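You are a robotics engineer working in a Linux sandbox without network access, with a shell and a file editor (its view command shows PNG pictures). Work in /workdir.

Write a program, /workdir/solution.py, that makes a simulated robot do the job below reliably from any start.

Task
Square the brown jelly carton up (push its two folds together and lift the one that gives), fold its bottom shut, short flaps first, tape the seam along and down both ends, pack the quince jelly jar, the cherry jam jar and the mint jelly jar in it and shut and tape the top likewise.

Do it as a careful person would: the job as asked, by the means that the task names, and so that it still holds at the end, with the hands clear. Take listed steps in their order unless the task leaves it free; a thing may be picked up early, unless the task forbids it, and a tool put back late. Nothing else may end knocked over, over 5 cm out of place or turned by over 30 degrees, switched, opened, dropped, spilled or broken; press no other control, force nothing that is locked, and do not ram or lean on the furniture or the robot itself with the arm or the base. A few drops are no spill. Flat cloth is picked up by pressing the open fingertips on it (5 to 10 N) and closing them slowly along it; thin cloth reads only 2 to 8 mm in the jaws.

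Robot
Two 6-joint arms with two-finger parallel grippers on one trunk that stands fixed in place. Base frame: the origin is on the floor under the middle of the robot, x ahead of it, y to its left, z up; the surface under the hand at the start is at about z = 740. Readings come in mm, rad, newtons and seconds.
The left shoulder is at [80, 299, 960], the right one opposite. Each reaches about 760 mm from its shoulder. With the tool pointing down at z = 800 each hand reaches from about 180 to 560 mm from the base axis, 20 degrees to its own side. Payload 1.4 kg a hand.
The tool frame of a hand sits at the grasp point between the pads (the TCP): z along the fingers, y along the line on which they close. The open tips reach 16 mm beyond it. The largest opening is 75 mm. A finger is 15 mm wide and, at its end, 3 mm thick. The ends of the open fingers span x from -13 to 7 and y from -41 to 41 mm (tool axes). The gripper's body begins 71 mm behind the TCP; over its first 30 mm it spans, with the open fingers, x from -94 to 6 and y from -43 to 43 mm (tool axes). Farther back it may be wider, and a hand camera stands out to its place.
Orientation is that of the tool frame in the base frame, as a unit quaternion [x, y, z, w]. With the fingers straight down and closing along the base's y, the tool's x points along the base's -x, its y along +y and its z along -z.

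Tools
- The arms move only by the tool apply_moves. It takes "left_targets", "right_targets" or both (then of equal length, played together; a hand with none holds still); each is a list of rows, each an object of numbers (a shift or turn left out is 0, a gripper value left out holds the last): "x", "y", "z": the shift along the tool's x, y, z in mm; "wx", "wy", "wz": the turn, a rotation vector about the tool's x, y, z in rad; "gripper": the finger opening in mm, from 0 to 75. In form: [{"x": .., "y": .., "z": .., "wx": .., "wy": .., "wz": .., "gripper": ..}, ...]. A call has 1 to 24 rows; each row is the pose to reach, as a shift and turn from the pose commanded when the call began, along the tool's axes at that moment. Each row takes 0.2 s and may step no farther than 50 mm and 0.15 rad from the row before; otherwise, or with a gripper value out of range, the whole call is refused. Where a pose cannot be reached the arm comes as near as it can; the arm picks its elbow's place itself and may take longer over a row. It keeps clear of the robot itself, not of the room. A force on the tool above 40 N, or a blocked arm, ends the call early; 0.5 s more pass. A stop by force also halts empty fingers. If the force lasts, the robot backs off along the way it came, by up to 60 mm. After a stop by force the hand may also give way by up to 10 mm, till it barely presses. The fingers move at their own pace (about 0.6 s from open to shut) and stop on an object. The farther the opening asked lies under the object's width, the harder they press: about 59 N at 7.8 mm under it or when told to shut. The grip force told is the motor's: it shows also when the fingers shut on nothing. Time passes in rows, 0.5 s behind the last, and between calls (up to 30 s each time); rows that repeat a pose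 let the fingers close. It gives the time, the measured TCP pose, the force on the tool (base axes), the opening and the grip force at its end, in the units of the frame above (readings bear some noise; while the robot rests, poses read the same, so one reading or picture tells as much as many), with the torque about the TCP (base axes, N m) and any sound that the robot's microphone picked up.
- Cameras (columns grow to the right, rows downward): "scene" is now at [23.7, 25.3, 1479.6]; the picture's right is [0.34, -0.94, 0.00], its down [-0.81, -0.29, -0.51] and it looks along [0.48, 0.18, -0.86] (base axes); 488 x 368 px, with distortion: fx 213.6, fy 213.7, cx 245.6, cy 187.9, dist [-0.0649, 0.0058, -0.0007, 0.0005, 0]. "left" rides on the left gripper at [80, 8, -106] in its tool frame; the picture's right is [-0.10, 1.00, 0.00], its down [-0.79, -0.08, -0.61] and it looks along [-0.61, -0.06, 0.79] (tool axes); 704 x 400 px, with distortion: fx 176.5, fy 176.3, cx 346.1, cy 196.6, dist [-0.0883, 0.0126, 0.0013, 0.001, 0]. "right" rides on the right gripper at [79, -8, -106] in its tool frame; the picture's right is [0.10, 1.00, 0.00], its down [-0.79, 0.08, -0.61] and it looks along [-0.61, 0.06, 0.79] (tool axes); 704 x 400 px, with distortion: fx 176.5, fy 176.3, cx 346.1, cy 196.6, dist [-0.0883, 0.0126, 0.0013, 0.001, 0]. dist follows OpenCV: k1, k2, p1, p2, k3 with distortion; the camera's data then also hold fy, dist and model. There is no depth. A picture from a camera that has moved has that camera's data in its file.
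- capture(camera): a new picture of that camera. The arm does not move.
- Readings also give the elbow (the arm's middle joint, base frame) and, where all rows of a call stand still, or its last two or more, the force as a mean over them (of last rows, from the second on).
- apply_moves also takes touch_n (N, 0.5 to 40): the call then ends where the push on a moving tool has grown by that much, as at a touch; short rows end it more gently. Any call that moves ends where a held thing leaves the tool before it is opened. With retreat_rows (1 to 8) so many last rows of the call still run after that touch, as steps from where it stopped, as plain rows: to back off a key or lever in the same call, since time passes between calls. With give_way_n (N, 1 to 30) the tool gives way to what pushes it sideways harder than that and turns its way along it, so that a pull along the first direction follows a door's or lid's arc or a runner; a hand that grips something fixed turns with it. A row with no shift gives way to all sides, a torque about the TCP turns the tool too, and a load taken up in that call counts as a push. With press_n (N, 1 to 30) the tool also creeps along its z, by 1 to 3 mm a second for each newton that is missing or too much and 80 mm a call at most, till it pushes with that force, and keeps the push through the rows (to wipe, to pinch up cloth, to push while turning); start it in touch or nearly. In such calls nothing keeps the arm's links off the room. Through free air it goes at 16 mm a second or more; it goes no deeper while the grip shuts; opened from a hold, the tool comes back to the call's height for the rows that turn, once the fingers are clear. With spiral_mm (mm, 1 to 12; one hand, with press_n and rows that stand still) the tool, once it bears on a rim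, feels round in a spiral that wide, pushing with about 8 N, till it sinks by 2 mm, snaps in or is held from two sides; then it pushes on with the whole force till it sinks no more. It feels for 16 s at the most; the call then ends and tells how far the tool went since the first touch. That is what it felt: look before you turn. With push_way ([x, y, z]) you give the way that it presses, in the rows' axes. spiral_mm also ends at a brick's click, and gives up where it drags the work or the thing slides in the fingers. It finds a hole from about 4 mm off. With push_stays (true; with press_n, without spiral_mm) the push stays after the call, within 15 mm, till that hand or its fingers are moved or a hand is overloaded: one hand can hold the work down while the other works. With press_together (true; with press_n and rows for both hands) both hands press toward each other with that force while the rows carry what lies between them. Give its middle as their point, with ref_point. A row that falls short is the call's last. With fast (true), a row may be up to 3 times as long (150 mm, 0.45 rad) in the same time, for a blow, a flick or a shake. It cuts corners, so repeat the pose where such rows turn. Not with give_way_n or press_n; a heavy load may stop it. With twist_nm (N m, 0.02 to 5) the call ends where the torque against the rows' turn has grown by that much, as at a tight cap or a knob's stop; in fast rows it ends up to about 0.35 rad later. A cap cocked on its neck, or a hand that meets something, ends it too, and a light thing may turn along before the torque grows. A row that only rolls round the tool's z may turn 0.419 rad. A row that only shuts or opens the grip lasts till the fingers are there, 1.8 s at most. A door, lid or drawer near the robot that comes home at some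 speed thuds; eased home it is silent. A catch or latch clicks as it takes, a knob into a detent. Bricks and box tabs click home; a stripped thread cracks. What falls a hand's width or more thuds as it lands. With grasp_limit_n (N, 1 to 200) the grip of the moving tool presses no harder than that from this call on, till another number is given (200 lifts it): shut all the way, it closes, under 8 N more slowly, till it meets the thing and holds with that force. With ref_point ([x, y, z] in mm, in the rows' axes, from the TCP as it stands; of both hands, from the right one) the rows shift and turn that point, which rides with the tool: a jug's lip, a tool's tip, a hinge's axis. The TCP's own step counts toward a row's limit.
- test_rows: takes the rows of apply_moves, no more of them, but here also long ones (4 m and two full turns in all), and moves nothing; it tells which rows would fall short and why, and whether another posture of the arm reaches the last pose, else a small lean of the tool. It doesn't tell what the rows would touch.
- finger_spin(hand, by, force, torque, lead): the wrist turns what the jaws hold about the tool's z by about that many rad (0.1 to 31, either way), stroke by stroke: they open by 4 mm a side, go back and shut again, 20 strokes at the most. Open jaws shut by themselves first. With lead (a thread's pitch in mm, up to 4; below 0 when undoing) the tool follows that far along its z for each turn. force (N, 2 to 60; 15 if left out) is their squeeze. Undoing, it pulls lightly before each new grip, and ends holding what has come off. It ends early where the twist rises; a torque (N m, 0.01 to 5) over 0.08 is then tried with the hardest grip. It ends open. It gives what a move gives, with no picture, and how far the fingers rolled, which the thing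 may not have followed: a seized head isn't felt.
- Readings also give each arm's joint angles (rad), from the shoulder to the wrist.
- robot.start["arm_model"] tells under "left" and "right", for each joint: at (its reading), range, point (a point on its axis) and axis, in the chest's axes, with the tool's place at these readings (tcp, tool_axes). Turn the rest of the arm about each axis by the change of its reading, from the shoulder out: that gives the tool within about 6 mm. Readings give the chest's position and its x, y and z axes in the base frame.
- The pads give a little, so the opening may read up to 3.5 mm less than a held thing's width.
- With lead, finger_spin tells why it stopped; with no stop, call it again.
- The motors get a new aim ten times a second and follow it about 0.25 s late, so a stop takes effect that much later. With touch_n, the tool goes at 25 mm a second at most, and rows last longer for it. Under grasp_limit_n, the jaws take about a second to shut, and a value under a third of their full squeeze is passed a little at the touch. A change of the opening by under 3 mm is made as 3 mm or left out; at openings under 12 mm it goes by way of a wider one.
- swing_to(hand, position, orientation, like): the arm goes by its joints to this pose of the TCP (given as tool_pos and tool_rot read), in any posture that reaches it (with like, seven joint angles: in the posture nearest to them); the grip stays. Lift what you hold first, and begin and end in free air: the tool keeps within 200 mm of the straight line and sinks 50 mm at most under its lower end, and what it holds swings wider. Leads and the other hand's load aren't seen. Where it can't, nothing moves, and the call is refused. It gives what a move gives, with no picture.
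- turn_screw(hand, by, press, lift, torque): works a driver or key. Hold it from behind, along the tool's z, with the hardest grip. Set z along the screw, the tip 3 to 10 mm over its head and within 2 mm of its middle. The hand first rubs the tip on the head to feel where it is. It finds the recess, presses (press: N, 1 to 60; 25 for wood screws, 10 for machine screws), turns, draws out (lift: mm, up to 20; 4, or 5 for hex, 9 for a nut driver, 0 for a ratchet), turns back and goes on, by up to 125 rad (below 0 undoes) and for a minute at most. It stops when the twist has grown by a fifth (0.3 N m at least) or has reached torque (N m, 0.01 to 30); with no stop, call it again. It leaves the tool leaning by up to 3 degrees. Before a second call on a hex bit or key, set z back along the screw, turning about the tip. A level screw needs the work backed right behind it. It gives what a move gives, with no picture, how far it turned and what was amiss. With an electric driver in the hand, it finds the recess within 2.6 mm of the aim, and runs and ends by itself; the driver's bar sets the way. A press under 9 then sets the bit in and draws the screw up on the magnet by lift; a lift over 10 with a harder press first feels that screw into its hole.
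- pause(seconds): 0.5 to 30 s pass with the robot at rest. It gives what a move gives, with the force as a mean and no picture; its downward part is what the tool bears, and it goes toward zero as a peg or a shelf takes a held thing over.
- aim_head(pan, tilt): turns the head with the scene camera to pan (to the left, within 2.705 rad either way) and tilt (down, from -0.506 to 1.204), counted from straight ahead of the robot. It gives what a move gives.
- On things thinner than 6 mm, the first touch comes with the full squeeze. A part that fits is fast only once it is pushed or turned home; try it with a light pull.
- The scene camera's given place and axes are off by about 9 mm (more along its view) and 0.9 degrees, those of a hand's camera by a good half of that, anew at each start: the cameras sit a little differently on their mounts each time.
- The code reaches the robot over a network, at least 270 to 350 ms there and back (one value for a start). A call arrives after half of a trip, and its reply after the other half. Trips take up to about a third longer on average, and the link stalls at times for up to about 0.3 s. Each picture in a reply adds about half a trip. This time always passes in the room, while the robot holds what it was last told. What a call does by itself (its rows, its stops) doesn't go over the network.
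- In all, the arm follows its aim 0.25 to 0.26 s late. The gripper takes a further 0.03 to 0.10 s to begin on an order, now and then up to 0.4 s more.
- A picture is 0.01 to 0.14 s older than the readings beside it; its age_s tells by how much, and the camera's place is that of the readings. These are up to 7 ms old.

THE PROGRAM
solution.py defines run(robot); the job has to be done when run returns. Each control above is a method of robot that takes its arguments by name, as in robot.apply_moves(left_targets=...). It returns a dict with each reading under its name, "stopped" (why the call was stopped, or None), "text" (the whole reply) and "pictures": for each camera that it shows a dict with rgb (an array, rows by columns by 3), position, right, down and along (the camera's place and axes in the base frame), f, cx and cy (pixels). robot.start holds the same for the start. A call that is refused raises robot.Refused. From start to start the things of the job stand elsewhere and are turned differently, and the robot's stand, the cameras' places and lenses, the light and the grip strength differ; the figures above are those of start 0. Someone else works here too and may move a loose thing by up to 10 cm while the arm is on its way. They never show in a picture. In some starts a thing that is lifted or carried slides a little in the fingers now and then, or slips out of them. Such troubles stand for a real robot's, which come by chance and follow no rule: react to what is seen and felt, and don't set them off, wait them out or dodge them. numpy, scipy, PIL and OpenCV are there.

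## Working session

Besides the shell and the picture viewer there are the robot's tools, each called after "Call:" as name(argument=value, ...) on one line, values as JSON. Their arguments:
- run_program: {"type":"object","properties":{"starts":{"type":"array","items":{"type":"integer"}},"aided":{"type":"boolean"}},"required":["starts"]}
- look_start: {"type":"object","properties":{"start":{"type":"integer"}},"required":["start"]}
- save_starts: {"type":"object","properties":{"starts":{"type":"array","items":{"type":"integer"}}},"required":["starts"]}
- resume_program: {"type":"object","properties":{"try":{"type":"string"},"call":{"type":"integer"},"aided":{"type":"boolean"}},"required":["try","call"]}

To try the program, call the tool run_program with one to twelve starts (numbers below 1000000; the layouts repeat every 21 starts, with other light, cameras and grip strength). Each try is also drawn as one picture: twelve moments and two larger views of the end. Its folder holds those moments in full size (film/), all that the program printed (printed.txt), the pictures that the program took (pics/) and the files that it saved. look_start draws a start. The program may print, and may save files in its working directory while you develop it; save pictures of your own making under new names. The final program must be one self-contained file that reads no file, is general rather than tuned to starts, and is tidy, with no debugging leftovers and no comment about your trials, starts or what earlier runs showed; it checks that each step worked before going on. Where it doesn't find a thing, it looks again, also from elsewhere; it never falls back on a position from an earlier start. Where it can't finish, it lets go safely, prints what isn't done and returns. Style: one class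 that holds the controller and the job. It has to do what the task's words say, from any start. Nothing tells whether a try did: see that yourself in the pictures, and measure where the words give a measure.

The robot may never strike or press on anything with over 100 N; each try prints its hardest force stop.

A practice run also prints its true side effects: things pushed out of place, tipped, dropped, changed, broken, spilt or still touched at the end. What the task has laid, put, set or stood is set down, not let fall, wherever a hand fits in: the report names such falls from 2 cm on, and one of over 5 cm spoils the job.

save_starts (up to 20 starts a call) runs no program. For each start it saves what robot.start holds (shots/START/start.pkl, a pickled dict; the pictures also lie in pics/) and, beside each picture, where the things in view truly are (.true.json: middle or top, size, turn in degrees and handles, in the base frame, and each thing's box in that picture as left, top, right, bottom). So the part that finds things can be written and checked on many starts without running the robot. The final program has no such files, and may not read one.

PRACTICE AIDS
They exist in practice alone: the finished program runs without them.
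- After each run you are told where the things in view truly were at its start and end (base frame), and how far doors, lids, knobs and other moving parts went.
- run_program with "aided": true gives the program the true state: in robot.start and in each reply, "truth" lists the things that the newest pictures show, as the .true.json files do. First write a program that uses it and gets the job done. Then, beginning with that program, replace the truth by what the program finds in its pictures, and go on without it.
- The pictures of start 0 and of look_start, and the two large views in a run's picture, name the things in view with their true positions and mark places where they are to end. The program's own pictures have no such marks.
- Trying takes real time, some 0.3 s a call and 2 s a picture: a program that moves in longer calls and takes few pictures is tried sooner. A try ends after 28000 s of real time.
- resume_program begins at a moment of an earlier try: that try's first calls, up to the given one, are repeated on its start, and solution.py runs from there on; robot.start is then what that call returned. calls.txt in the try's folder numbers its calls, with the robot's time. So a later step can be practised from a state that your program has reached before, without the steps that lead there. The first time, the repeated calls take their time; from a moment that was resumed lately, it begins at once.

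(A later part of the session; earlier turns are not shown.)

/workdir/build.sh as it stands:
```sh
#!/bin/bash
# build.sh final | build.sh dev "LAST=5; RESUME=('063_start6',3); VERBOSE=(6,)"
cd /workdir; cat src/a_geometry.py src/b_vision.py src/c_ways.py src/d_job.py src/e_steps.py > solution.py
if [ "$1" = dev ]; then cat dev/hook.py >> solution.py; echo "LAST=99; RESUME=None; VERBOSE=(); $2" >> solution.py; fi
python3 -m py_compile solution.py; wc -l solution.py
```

```bash
cd /workdir; cut -c1-190 runs/099*/log.txt; ./build.sh final; python3 - <<'E'
import cv2,glob,numpy as np
F=sorted(glob.glob('/workdir/runs/099*/pics/*.png'))[-3:]
a=cv2.resize(cv2.imread(F[0])[120:270,170:320],(400,400),interpolation=cv2.INTER_CUBIC)
cv2.imwrite('/workdir/tmp/m.png',np.hstack([a,cv2.imread(F[1])[:,150:550],cv2.imread(F[2])[:,150:550]]))
E
```

```text
== 10 shut and tape the bottom call 359 t=731 cpu=1
  #360 measure scene 0.91 stilted [433.9  30.7 152.3  91.9] | true [436.7  30.5 866.2] 152.9 open 87 tilt 0 bb=90 lb=93
  #360 jars quin[322.4 561.9] cher[241.2 643. ] mint[442.6 538.6] | quin[326 561 776] cher[244 641 776] mint[447 539 776]
  #360 gun [ 618. -263.  769.] 60 1 | mint[447 539 776]
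  flaps [84. 84.] true [436.7  30.5 866.2] 152.9 open 87 tilt 0 bb=90 lb=93
  flaps [84. 84.] true [436.7  29.7 866.3] 152.9 open 87 tilt 0 fb=90 rb=94 bb=90 lb=93
  #382 pick right [ 608.8 -316.2  764. ] z [0.17, 0.3, -0.94] | quin[326 561 776] cher[244 641 776] mint[447 539 776] blue[ 628 -264  769]y60
    width 21.9
  hub_shift [ 4.7  1.6 -0.2]
   !! #410 apply_moves None ['heard: rip, rip, snap']
  route right 3 0.4s [ 621.8 -314.3  803.1]
  #416 release right [ 610.2 -312.1  764. ] width 21.9
  taped 1.0
  taped 1.0
  taped 1.0
== END call 430 t=887
2197 solution.py
```

View /workdir/tmp/m.png

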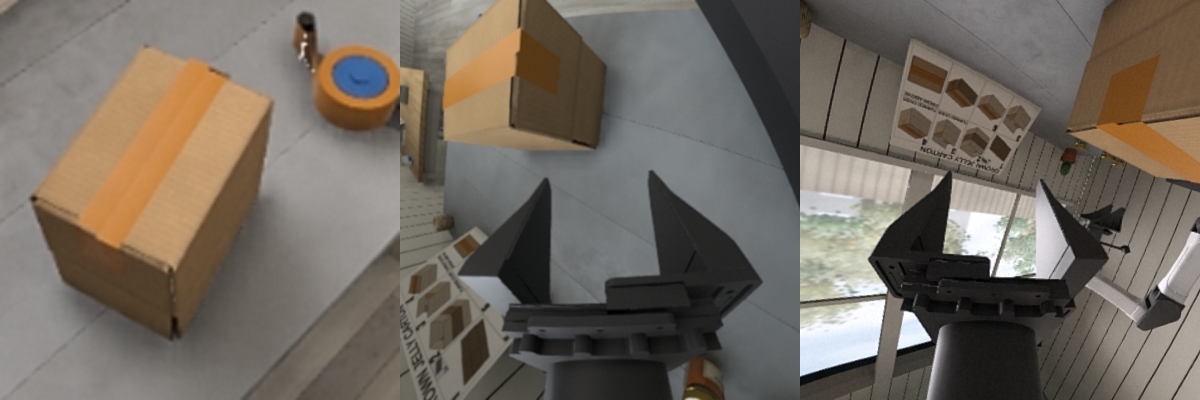

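```bash
cd /workdir; head -22 solution.py; awk 'length>120' solution.py | wc -l; grep -n "print(\|open(\|import \|^class \|truth\|sleep" solution.py; grep -n "#" solution.py | grep -v "# ---" | sed 's/^\([0-9]*\):.*#/\1 #/' | cut -c1-150; python3 - <<'E'
import ast,re
s=open('/workdir/solution.py').read(); t=ast.parse(s)
names=[n.name for n in ast.walk(t) if isinstance(n,ast.FunctionDef)]+[x.id for n in t.body if isinstance(n,ast.Assign) for y in n.targets for x in ast.walk(y) if isinstance(x,ast.Name)]
print('unused',[n for n in set(names) if len(re.findall(r'\b%s\b'%n,s))<2])
E
timeout 200 python3 t/dryall.py 6
```

```text
"""Square up a flat carton, shut and tape its bottom, pack three jars in it, shut and tape its top.

Lengths are in mm, forces in N; joint angles are in rad and all other angles in degrees. The arms are soft, so
forces are made by commanding beyond the contact. Arms and cameras are calibrated on the carton's outline.
"""
from collections import namedtuple
from itertools import product
from types import SimpleNamespace

import cv2
import numpy as np
from scipy.ndimage import map_coordinates
from scipy.optimize import least_squares, linear_sum_assignment
from scipy.sparse.csgraph import dijkstra
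from scipy.spatial.transform import Rotation

EX, EY, UP = np.eye(3)
NONE = np.zeros(3)
TABLE = 740.0
HANDS = ('left', 'right')
SIDE = {'left': 1, 'right': -1}
OTHER = {'left': 'right', 'right': 'left'}
0
6:from collections import namedtuple
7:from itertools import product
8:from types import SimpleNamespace
10:import cv2
11:import numpy as np
12:from scipy.ndimage import map_coordinates
13:from scipy.optimize import least_squares, linear_sum_assignment
14:from scipy.sparse.csgraph import dijkstra
15:from scipy.spatial.transform import Rotation
890:class CartonPacker:
1638:    def pop_open(self):
1688:            self.pop_open()
2193:            print('Not done:', '; '.join(undone))
108 # N m / rad, of the motors
109 # rad / N m, unseen by the motors
113 # the fingertips, and how much lower their corner is when they lean
115 # A pose of the TCP, the opening, and the force that the hand is to exert at a point given in its own axes.
210 # to the walls' middles
212 # Its own axes (along the long walls, toward the upper flaps, across) in each stance, and its middle's height.
215 # Its state: x, y, heading, angle between the walls, four lower and four upper flaps (long, short, long, short).
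217 # the walls' angle, and the panels that show, while it lies flat
268 # Points round every panel: its number, the place on it, and the outward direction, both in its two edges.
277 # The gun's own axes: x from the handle to the head, y toward the roll, z along the roll's axle.
651 # One estimate holds each arm's errors with its camera's, those of the scene camera, and the carton's state.
656 # of a hand's camera from one picture to the next
810 # With the camera behind, the gripper's body has to lean away from the roll.
840 # mm / rad, to compare the lengths of moves
841 # N m, of the joints
844 # the robot's own space, which is free of walls
845 # how far a place is from the ring that is best reached
846 # of the work, which has to be on the table
849 # Each jar's place along and across the carton and the fingers' lean. One end stays free for its flap to dip into.
852 # the walls' angle from which the jaws fit round a fold, and from which it counts as square
853 # The walls' angle, the push on the two folds, and the lifting fingertip's place up its wall and off it.
856 # Angle and push on the left and on the right short flap. They are bent well past level, as they spring back.
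860 # how much of a stroke a pinched flap may take up by bending
861 # how far the tape goes down the ends
862 # The roller's place along the seam and above the carton, the gun's tilt, and its push along the seam and down.
1021 # There may be walls anywhere beyond the table.
1648 # The right fingertip has to meet its fold within 2 mm in height, so it first feels for the table.
1748 # one jaw has to pass between half shut flaps
2003 # later, the hand may just be hiding it
2068 # from the TCP to the roller
2094 # The tape catches only near the middle of the wall; it is then heard to come off the roll.
2137 # what stays on a new grip is no slide
unused ['__init__']
#### 6 [ 459.5  -47.4 -104. ] {'quince': [517.0, 249.0], 'cherry': [635.0, -6.0], 'mint': [336.0, -267.0]} [539.0, -406.0, 769.0] 10.0
stand (array([ 460., -520.,  769.]), np.float64(30.0))
 time 780
```

```bash
cd /workdir; ./build.sh final; rm -rf src_100; cp -r src src_100; cp solution.py tmp/final_100.py; tail -3 solution.py
```

```text
2197 solution.py

def run(robot):
    CartonPacker(robot).work()
```

Call:
run_program(starts=[195,196,197,198,199,200,201,202,203,204,205,206])

```text
start 195: the program ran to its end; ended at 1157 s after 573 calls; force stops 0; side effects: none; picture: runs/100_start195/film.png
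truly, at the start (base frame, mm): quince jelly jar middle [517.0, 249.0, 776.0], turned 7.0 degrees; brown jelly carton inside top [435.0, 36.0, 818.0], turned -104.0 degrees; cherry jam jar middle [635.0, -6.0, 776.0], turned -33.0 degrees; mint jelly jar middle [336.0, -267.0, 776.0], turned -78.0 degrees; brown jelly carton left bottom flap middle [404.0, 80.0, 748.0], turned to 0.0 degrees (shut 90.0, open 0.0); brown jelly carton front bottom flap middle [392.0, 46.0, 742.0], turned to 0.0 degrees (shut 90.0, open 0.0); brown jelly carton back bottom flap middle [356.0, -99.0, 751.0], turned to 0.0 degrees (shut 90.0, open 0.0); brown jelly carton left wall middle [487.0, 59.0, 748.0], turned to 2.0 degrees (shut 90.0, open 0.0); brown jelly carton back wall middle [442.0, -121.0, 751.0], turned to 178.0 degrees (shut 90.0, open 0.0); brown jelly carton back top flap middle [528.0, -142.0, 751.0], turned to 0.0 degrees (shut 90.0, open 0.0); brown jelly carton left top flap middle [569.0, 38.0, 748.0], turned to 0.0 degrees (shut 90.0, open 0.0); blue tape gun middle [539.0, -406.0, 769.0], turned 10.0 degrees
truly, at the end (base frame, mm): brown jelly carton middle [421.0, -65.0, 792.0], turned 150.0 degrees; blue tape gun middle [551.0, -411.0, 769.0], turned 10.0 degrees; brown jelly carton right wall middle [359.0, 59.0, 792.0], turned to 87.4 degrees (shut 90.0, open 0.0); brown jelly carton right top flap middle [393.0, 41.0, 839.0], turned to 90.0 degrees (shut 90.0, open 0.0)
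truly, parts that move: brown jelly carton left bottom flap turns from 90 (shut) to 0 (open) degrees: 0 at the start, 0 to 158.6 on the way, 91.4 at the end; brown jelly carton front bottom flap turns from 90 (shut) to 0 (open) degrees: 0 at the start, 0 to 90.4 on the way, 90 at the end; brown jelly carton back bottom flap turns from 90 (shut) to 0 (open) degrees: 0 at the start, 0 to 90.5 on the way, 90 at the end; brown jelly carton left wall turns from 90 (shut) to 0 (open) degrees: 2 at the start, 2 to 135 on the way, 87.4 at the end; brown jelly carton back wall turns from 90 (shut) to 0 (open) degrees: 178 at the start, 45 to 178 on the way, 92.6 at the end; brown jelly carton back top flap turns from 90 (shut) to 0 (open) degrees: 0 at the start, -1.4 to 90.3 on the way, 90.3 at the end; brown jelly carton left top flap turns from 90 (shut) to 0 (open) degrees: 0 at the start, 0 to 159.9 on the way, 95.6 at the end; brown jelly carton front top flap turns from 90 (shut) to 0 (open) degrees: 0 at the start, -2.9 to 90.4 on the way, 90.3 at the end

start 196: the program ran to its end; ended at 1239 s after 622 calls; force stops 0; side effects: none; picture: runs/100_start196/film.png
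truly, at the start (base frame, mm): brown jelly carton middle [468.0, 25.0, 742.0], turned -58.0 degrees; quince jelly jar middle [488.0, 300.0, 776.0], turned 70.0 degrees; brown jelly carton inside top [430.0, 1.0, 818.0], turned -58.0 degrees; cherry jam jar middle [666.0, 246.0, 776.0], turned 106.0 degrees; mint jelly jar middle [383.0, -269.0, 776.0], turned 15.0 degrees; brown jelly carton left bottom flap middle [378.0, 10.0, 748.0], turned to 0.0 degrees (shut 90.0, open 0.0); brown jelly carton front bottom flap middle [393.0, -22.0, 742.0], turned to 0.0 degrees (shut 90.0, open 0.0); brown jelly carton back bottom flap middle [472.0, -149.0, 751.0], turned to 0.0 degrees (shut 90.0, open 0.0); brown jelly carton left wall middle [450.0, 55.0, 748.0], turned to 2.0 degrees (shut 90.0, open 0.0); brown jelly carton back wall middle [547.0, -103.0, 751.0], turned to 178.0 degrees (shut 90.0, open 0.0); brown jelly carton left top flap middle [522.0, 99.0, 748.0], turned to 0.0 degrees (shut 90.0, open 0.0); brown jelly carton front top flap middle [544.0, 71.0, 742.0], turned to 0.0 degrees (shut 90.0, open 0.0)
truly, at the end (base frame, mm): brown jelly carton middle [400.0, -59.0, 792.0], turned 150.0 degrees; blue tape gun middle [537.0, -407.0, 769.0], turned 10.0 degrees; brown jelly carton right wall middle [338.0, 65.0, 792.0], turned to 87.4 degrees (shut 90.0, open 0.0); brown jelly carton right top flap middle [372.0, 48.0, 839.0], turned to 90.0 degrees (shut 90.0, open 0.0); brown jelly carton front top flap middle [419.0, -26.0, 843.0], turned to 90.3 degrees (shut 90.0, open 0.0)
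truly, parts that move: brown jelly carton left bottom flap turns from 90 (shut) to 0 (open) degrees: 0 at the start, 0 to 157.6 on the way, 90.8 at the end; brown jelly carton front bottom flap turns from 90 (shut) to 0 (open) degrees: 0 at the start, 0 to 90.4 on the way, 90 at the end; brown jelly carton back bottom flap turns from 90 (shut) to 0 (open) degrees: 0 at the start, 0 to 90.4 on the way, 90 at the end; brown jelly carton left wall turns from 90 (shut) to 0 (open) degrees: 2 at the start, 2 to 135 on the way, 87.4 at the end; brown jelly carton back wall turns from 90 (shut) to 0 (open) degrees: 178 at the start, 45 to 178 on the way, 92.6 at the end; brown jelly carton left top flap turns from 90 (shut) to 0 (open) degrees: 0 at the start, 0 to 159.6 on the way, 95.4 at the end; brown jelly carton front top flap turns from 90 (shut) to 0 (open) degrees: 0 at the start, -3.8 to 90.4 on the way, 90.3 at the end; brown jelly carton back top flap turns from 90 (shut) to 0 (open) degrees: 0 at the start, -1.2 to 90.3 on the way, 90.3 at the end

start 197: the program ran to its end; ended at 1158 s after 593 calls; force stops 0; side effects: none; picture: runs/100_start197/film.png
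truly, at the start (base frame, mm): quince jelly jar middle [499.0, 202.0, 776.0], turned 34.0 degrees; brown jelly carton inside top [414.0, -8.0, 818.0], turned -112.0 degrees; cherry jam jar middle [639.0, 112.0, 776.0], turned 85.0 degrees; mint jelly jar middle [588.0, -303.0, 776.0], turned -22.0 degrees; brown jelly carton back bottom flap middle [318.0, -131.0, 751.0], turned to 0.0 degrees (shut 90.0, open 0.0); brown jelly carton back wall middle [401.0, -164.0, 751.0], turned to 178.0 degrees (shut 90.0, open 0.0); brown jelly carton left bottom flap middle [390.0, 40.0, 748.0], turned to 0.0 degrees (shut 90.0, open 0.0); brown jelly carton front bottom flap middle [373.0, 8.0, 742.0], turned to 0.0 degrees (shut 90.0, open 0.0); brown jelly carton back top flap middle [483.0, -196.0, 751.0], turned to 0.0 degrees (shut 90.0, open 0.0); brown jelly carton left wall middle [469.0, 9.0, 748.0], turned to 2.0 degrees (shut 90.0, open 0.0); brown jelly carton front top flap middle [538.0, -57.0, 742.0], turned to 0.0 degrees (shut 90.0, open 0.0); brown jelly carton left top flap middle [548.0, -23.0, 748.0], turned to 0.0 degrees (shut 90.0, open 0.0)
truly, at the end (base frame, mm): brown jelly carton middle [416.0, -66.0, 792.0], turned 149.0 degrees; blue tape gun middle [534.0, -505.0, 769.0], turned 10.0 degrees; brown jelly carton right wall middle [356.0, 59.0, 792.0], turned to 87.4 degrees (shut 90.0, open 0.0); brown jelly carton right top flap middle [390.0, 41.0, 839.0], turned to 90.0 degrees (shut 90.0, open 0.0)
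truly, parts that move: brown jelly carton back bottom flap turns from 90 (shut) to 0 (open) degrees: 0 at the start, 0 to 90.4 on the way, 90 at the end; brown jelly carton back wall turns from 90 (shut) to 0 (open) degrees: 178 at the start, 45 to 178 on the way, 92.6 at the end; brown jelly carton left bottom flap turns from 90 (shut) to 0 (open) degrees: 0 at the start, 0 to 156.1 on the way, 90 at the end; brown jelly carton front bottom flap turns from 90 (shut) to 0 (open) degrees: 0 at the start, 0 to 90.4 on the way, 90 at the end; brown jelly carton back top flap turns from 90 (shut) to 0 (open) degrees: 0 at the start, -1.1 to 90.3 on the way, 90.3 at the end; brown jelly carton left wall turns from 90 (shut) to 0 (open) degrees: 2 at the start, 2 to 135 on the way, 87.4 at the end; brown jelly carton front top flap turns from 90 (shut) to 0 (open) degrees: 0 at the start, -3.9 to 90.4 on the way, 90.2 at the end; brown jelly carton left top flap turns from 90 (shut) to 0 (open) degrees: 0 at the start, 0 to 159.7 on the way, 95.4 at the end

start 198: the program ran to its end; ended at 1129 s after 586 calls; force stops 0; side effects: none; picture: runs/100_start198/film.png
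truly, at the start (base frame, mm): quince jelly jar middle [501.0, 48.0, 776.0], turned 147.0 degrees; brown jelly carton inside top [521.0, -200.0, 818.0], turned -127.0 degrees; cherry jam jar middle [308.0, -180.0, 776.0], turned -93.0 degrees; mint jelly jar middle [299.0, -549.0, 776.0], turned -31.0 degrees; brown jelly carton right bottom flap middle [377.0, -323.0, 744.0], turned to -0.0 degrees (shut 90.0, open 0.0); brown jelly carton back bottom flap middle [395.0, -293.0, 751.0], turned to 0.0 degrees (shut 90.0, open 0.0); brown jelly carton back wall middle [465.0, -347.0, 751.0], turned to 178.0 degrees (shut 90.0, open 0.0); brown jelly carton front bottom flap middle [486.0, -173.0, 742.0], turned to 0.0 degrees (shut 90.0, open 0.0); brown jelly carton left bottom flap middle [510.0, -148.0, 748.0], turned to 0.0 degrees (shut 90.0, open 0.0); brown jelly carton back top flap middle [536.0, -400.0, 751.0], turned to 0.0 degrees (shut 90.0, open 0.0); brown jelly carton left wall middle [578.0, -199.0, 748.0], turned to 2.0 degrees (shut 90.0, open 0.0); brown jelly carton left top flap middle [645.0, -251.0, 748.0], turned to 0.0 degrees (shut 90.0, open 0.0)
truly, at the end (base frame, mm): brown jelly carton middle [422.0, -70.0, 792.0], turned 150.0 degrees; brown jelly carton right wall middle [361.0, 55.0, 792.0], turned to 87.4 degrees (shut 90.0, open 0.0); brown jelly carton right top flap middle [395.0, 37.0, 839.0], turned to 90.0 degrees (shut 90.0, open 0.0); blue tape gun middle [533.0, -708.0, 769.0], turned 9.0 degrees
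truly, parts that move: brown jelly carton right bottom flap turns from 90 (shut) to 0 (open) degrees: -0 at the start, -0 to 154.6 on the way, 89.7 at the end; brown jelly carton back bottom flap turns from 90 (shut) to 0 (open) degrees: 0 at the start, 0 to 90.4 on the way, 90 at the end; brown jelly carton back wall turns from 90 (shut) to 0 (open) degrees: 178 at the start, 45 to 178 on the way, 92.6 at the end; brown jelly carton front bottom flap turns from 90 (shut) to 0 (open) degrees: 0 at the start, 0 to 90.4 on the way, 90 at the end; brown jelly carton left bottom flap turns from 90 (shut) to 0 (open) degrees: 0 at the start, 0 to 155.6 on the way, 89.9 at the end; brown jelly carton back top flap turns from 90 (shut) to 0 (open) degrees: 0 at the start, -0.8 to 90.3 on the way, 90.3 at the end; brown jelly carton left wall turns from 90 (shut) to 0 (open) degrees: 2 at the start, 2 to 135 on the way, 87.4 at the end; brown jelly carton left top flap turns from 90 (shut) to 0 (open) degrees: 0 at the start, 0 to 159.7 on the way, 95.4 at the end

start 199: the program ran to its end; ended at 1188 s after 581 calls; force stops 0; side effects: none; picture: runs/100_start199/film.png
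truly, at the start (base frame, mm): quince jelly jar middle [367.0, 50.0, 776.0], turned 95.0 degrees; brown jelly carton inside top [463.0, 188.0, 818.0], turned -62.0 degrees; cherry jam jar middle [517.0, 378.0, 776.0], turned -54.0 degrees; mint jelly jar middle [451.0, -70.0, 776.0], turned 66.0 degrees; brown jelly carton left bottom flap middle [411.0, 200.0, 748.0], turned to 0.0 degrees (shut 90.0, open 0.0); brown jelly carton front bottom flap middle [424.0, 167.0, 742.0], turned to 0.0 degrees (shut 90.0, open 0.0); brown jelly carton left wall middle [486.0, 239.0, 748.0], turned to 2.0 degrees (shut 90.0, open 0.0); brown jelly carton back bottom flap middle [494.0, 34.0, 751.0], turned to 0.0 degrees (shut 90.0, open 0.0); brown jelly carton left top flap middle [561.0, 279.0, 748.0], turned to 0.0 degrees (shut 90.0, open 0.0); brown jelly carton back wall middle [572.0, 76.0, 751.0], turned to 178.0 degrees (shut 90.0, open 0.0); brown jelly carton back top flap middle [651.0, 117.0, 751.0], turned to 0.0 degrees (shut 90.0, open 0.0)
truly, at the end (base frame, mm): brown jelly carton middle [433.0, -64.0, 792.0], turned 151.0 degrees; brown jelly carton right wall middle [369.0, 59.0, 792.0], turned to 87.4 degrees (shut 90.0, open 0.0); brown jelly carton right top flap middle [403.0, 42.0, 839.0], turned to 90.0 degrees (shut 90.0, open 0.0)
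truly, parts that move: brown jelly carton left bottom flap turns from 90 (shut) to 0 (open) degrees: 0 at the start, 0 to 154.7 on the way, 89.7 at the end; brown jelly carton front bottom flap turns from 90 (shut) to 0 (open) degrees: 0 at the start, -0.6 to 90.4 on the way, 90 at the end; brown jelly carton left wall turns from 90 (shut) to 0 (open) degrees: 2 at the start, 2 to 135 on the way, 87.4 at the end; brown jelly carton back bottom flap turns from 90 (shut) to 0 (open) degrees: 0 at the start, -0.5 to 90.4 on the way, 90 at the end; brown jelly carton left top flap turns from 90 (shut) to 0 (open) degrees: 0 at the start, 0 to 159.4 on the way, 95.2 at the end; brown jelly carton back wall turns from 90 (shut) to 0 (open) degrees: 178 at the start, 45 to 178 on the way, 92.6 at the end; brown jelly carton back top flap turns from 90 (shut) to 0 (open) degrees: 0 at the start, -0.9 to 90.3 on the way, 90.3 at the end; brown jelly carton front top flap turns from 90 (shut) to 0 (open) degrees: 0 at the start, -3.3 to 90.4 on the way, 90.2 at the end

start 200: the program ran to its end; ended at 1266 s after 626 calls; force stops 0; side effects: none; picture: runs/100_start200/film.png
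truly, at the start (base frame, mm): quince jelly jar middle [514.0, -2.0, 776.0], turned -115.0 degrees; brown jelly carton inside top [548.0, -180.0, 818.0], turned -152.0 degrees; cherry jam jar middle [689.0, -18.0, 776.0], turned 92.0 degrees; mint jelly jar middle [401.0, -95.0, 776.0], turned -78.0 degrees; brown jelly carton right bottom flap middle [366.0, -230.0, 744.0], turned to -0.0 degrees (shut 90.0, open 0.0); brown jelly carton back bottom flap middle [395.0, -210.0, 751.0], turned to 0.0 degrees (shut 90.0, open 0.0); brown jelly carton back wall middle [436.0, -289.0, 751.0], turned to 178.0 degrees (shut 90.0, open 0.0); brown jelly carton back top flap middle [478.0, -368.0, 751.0], turned to 0.0 degrees (shut 90.0, open 0.0); brown jelly carton front bottom flap middle [528.0, -141.0, 742.0], turned to 0.0 degrees (shut 90.0, open 0.0); blue tape gun middle [306.0, -527.0, 769.0], turned -35.0 degrees; brown jelly carton left bottom flap middle [561.0, -128.0, 748.0], turned to 0.0 degrees (shut 90.0, open 0.0); brown jelly carton left wall middle [600.0, -203.0, 748.0], turned to 2.0 degrees (shut 90.0, open 0.0); brown jelly carton left top flap middle [640.0, -278.0, 748.0], turned to 0.0 degrees (shut 90.0, open 0.0)
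truly, at the end (base frame, mm): brown jelly carton middle [436.0, -92.0, 792.0], turned 148.0 degrees; blue tape gun middle [305.0, -529.0, 769.0], turned -36.0 degrees; brown jelly carton right wall middle [378.0, 34.0, 792.0], turned to 87.4 degrees (shut 90.0, open 0.0)
truly, parts that move: brown jelly carton right bottom flap turns from 90 (shut) to 0 (open) degrees: -0 at the start, -0 to 154.4 on the way, 89.7 at the end; brown jelly carton back bottom flap turns from 90 (shut) to 0 (open) degrees: 0 at the start, 0 to 90.4 on the way, 90 at the end; brown jelly carton back wall turns from 90 (shut) to 0 (open) degrees: 178 at the start, 45 to 178 on the way, 92.6 at the end; brown jelly carton back top flap turns from 90 (shut) to 0 (open) degrees: 0 at the start, -1.1 to 90.3 on the way, 90.3 at the end; brown jelly carton front bottom flap turns from 90 (shut) to 0 (open) degrees: 0 at the start, 0 to 90.5 on the way, 90 at the end; brown jelly carton left bottom flap turns from 90 (shut) to 0 (open) degrees: 0 at the start, 0 to 158.7 on the way, 90.1 at the end; brown jelly carton left wall turns from 90 (shut) to 0 (open) degrees: 2 at the start, 2 to 135 on the way, 87.4 at the end; brown jelly carton left top flap turns from 90 (shut) to 0 (open) degrees: 0 at the start, 0 to 159.2 on the way, 95.1 at the end

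start 201: the program ran to its end; ended at 1332 s after 676 calls; force stops 0; side effects: none; picture: runs/100_start201/film.png
truly, at the start (base frame, mm): quince jelly jar middle [760.0, 237.0, 776.0], turned -120.0 degrees; brown jelly carton inside top [537.0, 10.0, 818.0], turned 163.0 degrees; cherry jam jar middle [544.0, 261.0, 776.0], turned -121.0 degrees; mint jelly jar middle [490.0, -302.0, 776.0], turned 164.0 degrees; brown jelly carton back top flap middle [355.0, -74.0, 751.0], turned to 0.0 degrees (shut 90.0, open 0.0); brown jelly carton back wall middle [380.0, 11.0, 751.0], turned to 178.0 degrees (shut 90.0, open 0.0); brown jelly carton right wall middle [347.0, 22.0, 744.0], turned to 2.0 degrees (shut 90.0, open 0.0); brown jelly carton front top flap middle [498.0, -117.0, 742.0], turned to 0.0 degrees (shut 90.0, open 0.0); brown jelly carton left top flap middle [533.0, -124.0, 748.0], turned to 0.0 degrees (shut 90.0, open 0.0); brown jelly carton right bottom flap middle [372.0, 103.0, 744.0], turned to -0.0 degrees (shut 90.0, open 0.0); brown jelly carton back bottom flap middle [406.0, 96.0, 751.0], turned to 0.0 degrees (shut 90.0, open 0.0); brown jelly carton left wall middle [557.0, -43.0, 748.0], turned to 2.0 degrees (shut 90.0, open 0.0); brown jelly carton front bottom flap middle [550.0, 53.0, 742.0], turned to 0.0 degrees (shut 90.0, open 0.0); brown jelly carton left bottom flap middle [582.0, 39.0, 748.0], turned to 0.0 degrees (shut 90.0, open 0.0)
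truly, at the end (base frame, mm): brown jelly carton middle [415.0, -72.0, 792.0], turned 149.0 degrees; blue tape gun middle [580.0, -456.0, 769.0], turned 11.0 degrees; brown jelly carton right wall middle [357.0, 54.0, 792.0], turned to 87.4 degrees (shut 90.0, open 0.0); brown jelly carton right top flap middle [390.0, 35.0, 839.0], turned to 90.0 degrees (shut 90.0, open 0.0)
truly, parts that move: brown jelly carton back top flap turns from 90 (shut) to 0 (open) degrees: 0 at the start, -1.2 to 90.3 on the way, 90.3 at the end; brown jelly carton back wall turns from 90 (shut) to 0 (open) degrees: 178 at the start, 45 to 178 on the way, 92.6 at the end; brown jelly carton right wall turns from 90 (shut) to 0 (open) degrees: 2 at the start, 2 to 135 on the way, 87.4 at the end; brown jelly carton front top flap turns from 90 (shut) to 0 (open) degrees: 0 at the start, -3.4 to 90.4 on the way, 90.2 at the end; brown jelly carton left top flap turns from 90 (shut) to 0 (open) degrees: 0 at the start, 0 to 159.4 on the way, 95.3 at the end; brown jelly carton right bottom flap turns from 90 (shut) to 0 (open) degrees: -0 at the start, -0 to 156.8 on the way, 89.7 at the end; brown jelly carton back bottom flap turns from 90 (shut) to 0 (open) degrees: 0 at the start, 0 to 90.4 on the way, 90 at the end; brown jelly carton left wall turns from 90 (shut) to 0 (open) degrees: 2 at the start, 2 to 135 on the way, 87.4 at the end

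start 202: the program ran to its end; ended at 656 s after 337 calls; force stops 0; side effects: none; picture: runs/100_start202/film.png
truly, at the start (base frame, mm): quince jelly jar middle [332.0, 233.0, 776.0], turned 123.0 degrees; brown jelly carton inside top [474.0, 192.0, 818.0], turned -126.0 degrees; cherry jam jar middle [479.0, 371.0, 776.0], turned 115.0 degrees; mint jelly jar middle [362.0, -189.0, 776.0], turned -76.0 degrees; brown jelly carton back bottom flap middle [350.0, 97.0, 751.0], turned to 0.0 degrees (shut 90.0, open 0.0); brown jelly carton back wall middle [421.0, 44.0, 751.0], turned to 178.0 degrees (shut 90.0, open 0.0); brown jelly carton front bottom flap middle [438.0, 218.0, 742.0], turned to 0.0 degrees (shut 90.0, open 0.0); brown jelly carton left bottom flap middle [462.0, 244.0, 748.0], turned to 0.0 degrees (shut 90.0, open 0.0); brown jelly carton back top flap middle [493.0, -8.0, 751.0], turned to 0.0 degrees (shut 90.0, open 0.0); brown jelly carton left wall middle [531.0, 194.0, 748.0], turned to 2.0 degrees (shut 90.0, open 0.0); brown jelly carton left top flap middle [599.0, 143.0, 748.0], turned to 0.0 degrees (shut 90.0, open 0.0)
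truly, at the end (base frame, mm): brown jelly carton middle [403.0, -27.0, 742.0], turned -84.0 degrees; quince jelly jar middle [339.0, 540.0, 776.0], turned 177.0 degrees; cherry jam jar middle [260.0, 618.0, 776.0], turned 163.0 degrees; mint jelly jar middle [319.0, -520.0, 776.0], turned -136.0 degrees; brown jelly carton right bottom flap middle [329.0, -147.0, 818.0], turned to 0.0 degrees (shut 90.0, open 0.0); brown jelly carton right wall middle [414.0, -138.0, 819.0], turned to 90.0 degrees (shut 90.0, open 0.0); brown jelly carton left bottom flap middle [308.0, 76.0, 819.0], turned to 0.0 degrees (shut 90.0, open 0.0); brown jelly carton left wall middle [392.0, 84.0, 819.0], turned to 90.0 degrees (shut 90.0, open 0.0); brown jelly carton back bottom flap middle [315.0, -36.0, 895.0], turned to 0.0 degrees (shut 90.0, open 0.0); brown jelly carton right top flap middle [498.0, -130.0, 818.0], turned to 0.0 degrees (shut 90.0, open 0.0); blue tape gun middle [584.0, -305.0, 769.0], turned 10.0 degrees; brown jelly carton left top flap middle [477.0, 92.0, 819.0], turned to 0.0 degrees (shut 90.0, open 0.0); brown jelly carton back wall middle [403.0, -27.0, 895.0], turned to 90.0 degrees (shut 90.0, open 0.0)
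truly, parts that move: brown jelly carton back bottom flap turns from 90 (shut) to 0 (open) degrees: 0 at the start, 0 to 0 on the way, 0 at the end; brown jelly carton back wall turns from 90 (shut) to 0 (open) degrees: 178 at the start, 45 to 178 on the way, 90 at the end; brown jelly carton front bottom flap turns from 90 (shut) to 0 (open) degrees: 0 at the start, 0 to 0.1 on the way, 0.1 at the end; brown jelly carton left bottom flap turns from 90 (shut) to 0 (open) degrees: 0 at the start, 0 to 0 on the way, 0 at the end; brown jelly carton back top flap turns from 90 (shut) to 0 (open) degrees: 0 at the start, 0 to 0 on the way, 0 at the end; brown jelly carton left wall turns from 90 (shut) to 0 (open) degrees: 2 at the start, 2 to 135 on the way, 90 at the end; brown jelly carton left top flap turns from 90 (shut) to 0 (open) degrees: 0 at the start, 0 to 0 on the way, 0 at the end; brown jelly carton front top flap turns from 90 (shut) to 0 (open) degrees: 0 at the start, 0 to 0.1 on the way, 0.1 at the end
Not done: turn it bottom up (a pose is out of reach); fold the bottom's short flaps; shut and tape the bottom; turn the carton upright; pack the quince jar; pack the cherry jar; pack the mint jar; fold the top's short flaps; shut and tape the top

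start 203: the program ran to its end; ended at 1382 s after 677 calls; force stops 0; side effects: none; picture: runs/100_start203/film.png
truly, at the start (base frame, mm): quince jelly jar middle [594.0, 201.0, 776.0], turned -83.0 degrees; brown jelly carton inside top [410.0, 52.0, 818.0], turned -179.0 degrees; cherry jam jar middle [392.0, 242.0, 776.0], turned 131.0 degrees; mint jelly jar middle [393.0, -243.0, 776.0], turned -53.0 degrees; brown jelly carton back top flap middle [261.0, -83.0, 751.0], turned to 0.0 degrees (shut 90.0, open 0.0); brown jelly carton back wall middle [260.0, 6.0, 751.0], turned to 178.0 degrees (shut 90.0, open 0.0); brown jelly carton back bottom flap middle [259.0, 94.0, 751.0], turned to 0.0 degrees (shut 90.0, open 0.0); brown jelly carton front top flap middle [411.0, -82.0, 742.0], turned to 0.0 degrees (shut 90.0, open 0.0); brown jelly carton left top flap middle [446.0, -77.0, 748.0], turned to 0.0 degrees (shut 90.0, open 0.0); brown jelly carton front bottom flap middle [409.0, 96.0, 742.0], turned to 0.0 degrees (shut 90.0, open 0.0); brown jelly carton left wall middle [445.0, 8.0, 748.0], turned to 2.0 degrees (shut 90.0, open 0.0); brown jelly carton left bottom flap middle [444.0, 93.0, 748.0], turned to 0.0 degrees (shut 90.0, open 0.0)
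truly, at the end (base frame, mm): brown jelly carton middle [413.0, -65.0, 792.0], turned 150.0 degrees; blue tape gun middle [537.0, -405.0, 769.0], turned 10.0 degrees; brown jelly carton right wall middle [352.0, 59.0, 792.0], turned to 87.4 degrees (shut 90.0, open 0.0); brown jelly carton right top flap middle [385.0, 41.0, 839.0], turned to 90.0 degrees (shut 90.0, open 0.0)
truly, parts that move: brown jelly carton back top flap turns from 90 (shut) to 0 (open) degrees: 0 at the start, -0.8 to 90.3 on the way, 90.3 at the end; brown jelly carton back wall turns from 90 (shut) to 0 (open) degrees: 178 at the start, 45 to 178 on the way, 92.6 at the end; brown jelly carton back bottom flap turns from 90 (shut) to 0 (open) degrees: 0 at the start, 0 to 90.4 on the way, 90 at the end; brown jelly carton front top flap turns from 90 (shut) to 0 (open) degrees: 0 at the start, -3.8 to 90.4 on the way, 90.3 at the end; brown jelly carton left top flap turns from 90 (shut) to 0 (open) degrees: 0 at the start, 0 to 159.6 on the way, 95.4 at the end; brown jelly carton front bottom flap turns from 90 (shut) to 0 (open) degrees: 0 at the start, 0 to 90.4 on the way, 90 at the end; brown jelly carton left wall turns from 90 (shut) to 0 (open) degrees: 2 at the start, 2 to 135 on the way, 87.4 at the end; brown jelly carton left bottom flap turns from 90 (shut) to 0 (open) degrees: 0 at the start, 0 to 155.9 on the way, 90 at the end

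start 204: the program ran to its end; ended at 1400 s after 703 calls; force stops 0; side effects: none; picture: runs/100_start204/film.png
truly, at the start (base frame, mm): brown jelly carton middle [501.0, -155.0, 742.0], turned -96.0 degrees; quince jelly jar middle [607.0, 189.0, 776.0], turned -35.0 degrees; brown jelly carton inside top [457.0, -151.0, 818.0], turned -96.0 degrees; cherry jam jar middle [512.0, 142.0, 776.0], turned 31.0 degrees; mint jelly jar middle [268.0, -332.0, 776.0], turned -16.0 degrees; brown jelly carton back bottom flap middle [397.0, -295.0, 751.0], turned to 0.0 degrees (shut 90.0, open 0.0); brown jelly carton front bottom flap middle [413.0, -146.0, 742.0], turned to 0.0 degrees (shut 90.0, open 0.0); brown jelly carton back wall middle [486.0, -304.0, 751.0], turned to 178.0 degrees (shut 90.0, open 0.0); brown jelly carton left bottom flap middle [420.0, -112.0, 748.0], turned to 0.0 degrees (shut 90.0, open 0.0); brown jelly carton left wall middle [505.0, -120.0, 748.0], turned to 2.0 degrees (shut 90.0, open 0.0); brown jelly carton back top flap middle [574.0, -314.0, 751.0], turned to 0.0 degrees (shut 90.0, open 0.0); brown jelly carton front top flap middle [590.0, -165.0, 742.0], turned to 0.0 degrees (shut 90.0, open 0.0); brown jelly carton left top flap middle [589.0, -129.0, 748.0], turned to 0.0 degrees (shut 90.0, open 0.0); blue tape gun middle [589.0, -506.0, 769.0], turned 10.0 degrees
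truly, at the end (base frame, mm): brown jelly carton middle [414.0, -64.0, 792.0], turned 150.0 degrees; blue tape gun middle [584.0, -507.0, 769.0], turned 10.0 degrees; brown jelly carton right wall middle [354.0, 59.0, 792.0], turned to 88.5 degrees (shut 90.0, open 0.0); brown jelly carton right top flap middle [388.0, 41.0, 839.0], turned to 90.0 degrees (shut 90.0, open 0.0)
truly, parts that move: brown jelly carton back bottom flap turns from 90 (shut) to 0 (open) degrees: 0 at the start, 0 to 90.4 on the way, 90 at the end; brown jelly carton front bottom flap turns from 90 (shut) to 0 (open) degrees: 0 at the start, 0 to 90.4 on the way, 90 at the end; brown jelly carton back wall turns from 90 (shut) to 0 (open) degrees: 178 at the start, 45 to 178 on the way, 91.5 at the end; brown jelly carton left bottom flap turns from 90 (shut) to 0 (open) degrees: 0 at the start, 0 to 155.1 on the way, 89.7 at the end; brown jelly carton left wall turns from 90 (shut) to 0 (open) degrees: 2 at the start, 2 to 135 on the way, 88.5 at the end; brown jelly carton back top flap turns from 90 (shut) to 0 (open) degrees: 0 at the start, -0.4 to 90.3 on the way, 90.3 at the end; brown jelly carton front top flap turns from 90 (shut) to 0 (open) degrees: 0 at the start, -4.1 to 90.6 on the way, 90.3 at the end; brown jelly carton left top flap turns from 90 (shut) to 0 (open) degrees: 0 at the start, 0 to 160 on the way, 95.7 at the end

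start 205: the program ran to its end; ended at 1125 s after 566 calls; force stops 0; side effects: none; picture: runs/100_start205/film.png
truly, at the start (base frame, mm): quince jelly jar middle [440.0, 344.0, 776.0], turned -19.0 degrees; brown jelly carton inside top [531.0, 155.0, 818.0], turned 179.0 degrees; cherry jam jar middle [648.0, 319.0, 776.0], turned -87.0 degrees; mint jelly jar middle [526.0, -114.0, 776.0], turned 62.0 degrees; brown jelly carton back top flap middle [379.0, 24.0, 751.0], turned to 0.0 degrees (shut 90.0, open 0.0); brown jelly carton back bottom flap middle [381.0, 201.0, 751.0], turned to 0.0 degrees (shut 90.0, open 0.0); brown jelly carton back wall middle [380.0, 112.0, 751.0], turned to 178.0 degrees (shut 90.0, open 0.0); brown jelly carton front top flap middle [529.0, 22.0, 742.0], turned to 0.0 degrees (shut 90.0, open 0.0); brown jelly carton front bottom flap middle [531.0, 199.0, 742.0], turned to 0.0 degrees (shut 90.0, open 0.0); brown jelly carton left bottom flap middle [566.0, 195.0, 748.0], turned to 0.0 degrees (shut 90.0, open 0.0); brown jelly carton left top flap middle [564.0, 25.0, 748.0], turned to 0.0 degrees (shut 90.0, open 0.0); brown jelly carton left wall middle [565.0, 110.0, 748.0], turned to 2.0 degrees (shut 90.0, open 0.0)
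truly, at the end (base frame, mm): brown jelly carton middle [415.0, -65.0, 792.0], turned 150.0 degrees; brown jelly carton right wall middle [352.0, 58.0, 792.0], turned to 87.4 degrees (shut 90.0, open 0.0); brown jelly carton right top flap middle [386.0, 41.0, 839.0], turned to 90.0 degrees (shut 90.0, open 0.0)
truly, parts that move: brown jelly carton back top flap turns from 90 (shut) to 0 (open) degrees: 0 at the start, -1.3 to 90.3 on the way, 90.3 at the end; brown jelly carton back bottom flap turns from 90 (shut) to 0 (open) degrees: 0 at the start, 0 to 90.4 on the way, 90 at the end; brown jelly carton back wall turns from 90 (shut) to 0 (open) degrees: 178 at the start, 45 to 178 on the way, 92.6 at the end; brown jelly carton front top flap turns from 90 (shut) to 0 (open) degrees: 0 at the start, -3.6 to 90.4 on the way, 90.3 at the end; brown jelly carton front bottom flap turns from 90 (shut) to 0 (open) degrees: 0 at the start, 0 to 90.4 on the way, 90 at the end; brown jelly carton left bottom flap turns from 90 (shut) to 0 (open) degrees: 0 at the start, 0 to 156.2 on the way, 89.9 at the end; brown jelly carton left top flap turns from 90 (shut) to 0 (open) degrees: 0 at the start, 0 to 159.5 on the way, 95.3 at the end; brown jelly carton left wall turns from 90 (shut) to 0 (open) degrees: 2 at the start, 2 to 135 on the way, 87.4 at the end

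start 206: the program ran to its end; ended at 1155 s after 588 calls; force stops 0; side effects: none; picture: runs/100_start206/film.png
truly, at the start (base frame, mm): quince jelly jar middle [378.0, 227.0, 776.0], turned -114.0 degrees; brown jelly carton inside top [477.0, 42.0, 818.0], turned -94.0 degrees; cherry jam jar middle [695.0, 165.0, 776.0], turned 164.0 degrees; mint jelly jar middle [485.0, -277.0, 776.0], turned -120.0 degrees; brown jelly carton back bottom flap middle [422.0, -105.0, 751.0], turned to 0.0 degrees (shut 90.0, open 0.0); brown jelly carton front bottom flap middle [433.0, 45.0, 742.0], turned to 0.0 degrees (shut 90.0, open 0.0); brown jelly carton left bottom flap middle [440.0, 80.0, 748.0], turned to 0.0 degrees (shut 90.0, open 0.0); brown jelly carton back wall middle [511.0, -111.0, 751.0], turned to 178.0 degrees (shut 90.0, open 0.0); brown jelly carton left wall middle [524.0, 73.0, 748.0], turned to 2.0 degrees (shut 90.0, open 0.0); brown jelly carton back top flap middle [599.0, -118.0, 751.0], turned to 0.0 degrees (shut 90.0, open 0.0)
truly, at the end (base frame, mm): brown jelly carton middle [421.0, -68.0, 792.0], turned 150.0 degrees; blue tape gun middle [536.0, -407.0, 769.0], turned 10.0 degrees; brown jelly carton right wall middle [360.0, 56.0, 792.0], turned to 87.4 degrees (shut 90.0, open 0.0); brown jelly carton right top flap middle [394.0, 38.0, 839.0], turned to 90.0 degrees (shut 90.0, open 0.0)
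truly, parts that move: brown jelly carton back bottom flap turns from 90 (shut) to 0 (open) degrees: 0 at the start, 0 to 90.4 on the way, 90 at the end; brown jelly carton front bottom flap turns from 90 (shut) to 0 (open) degrees: 0 at the start, 0 to 90.4 on the way, 90 at the end; brown jelly carton left bottom flap turns from 90 (shut) to 0 (open) degrees: 0 at the start, 0 to 157.2 on the way, 90.6 at the end; brown jelly carton back wall turns from 90 (shut) to 0 (open) degrees: 178 at the start, 45 to 178 on the way, 92.6 at the end; brown jelly carton left wall turns from 90 (shut) to 0 (open) degrees: 2 at the start, 2 to 135 on the way, 87.4 at the end; brown jelly carton back top flap turns from 90 (shut) to 0 (open) degrees: 0 at the start, -1.1 to 90.3 on the way, 90.3 at the end; brown jelly carton left top flap turns from 90 (shut) to 0 (open) degrees: 0 at the start, 0 to 159.1 on the way, 95 at the end; brown jelly carton front top flap turns from 90 (shut) to 0 (open) degrees: 0 at the start, -3.5 to 90.4 on the way, 90.2 at the end
```

```bash
cd /workdir && cmp solution.py tmp/final_100.py && echo same && python3 t/p3.py '100_start19*' 100_start200 && cp tmp/m.png tmp/m_a.png && python3 t/p3.py '100_start20[13-6]' && cp tmp/m.png tmp/m_b.png && ls -d */100_* 2>/dev/null | head -20
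```

```text
same
runs/100_start195
runs/100_start196
runs/100_start197
runs/100_start198
runs/100_start199
runs/100_start200
runs/100_start201
runs/100_start202
runs/100_start203
runs/100_start204
runs/100_start205
runs/100_start206
```

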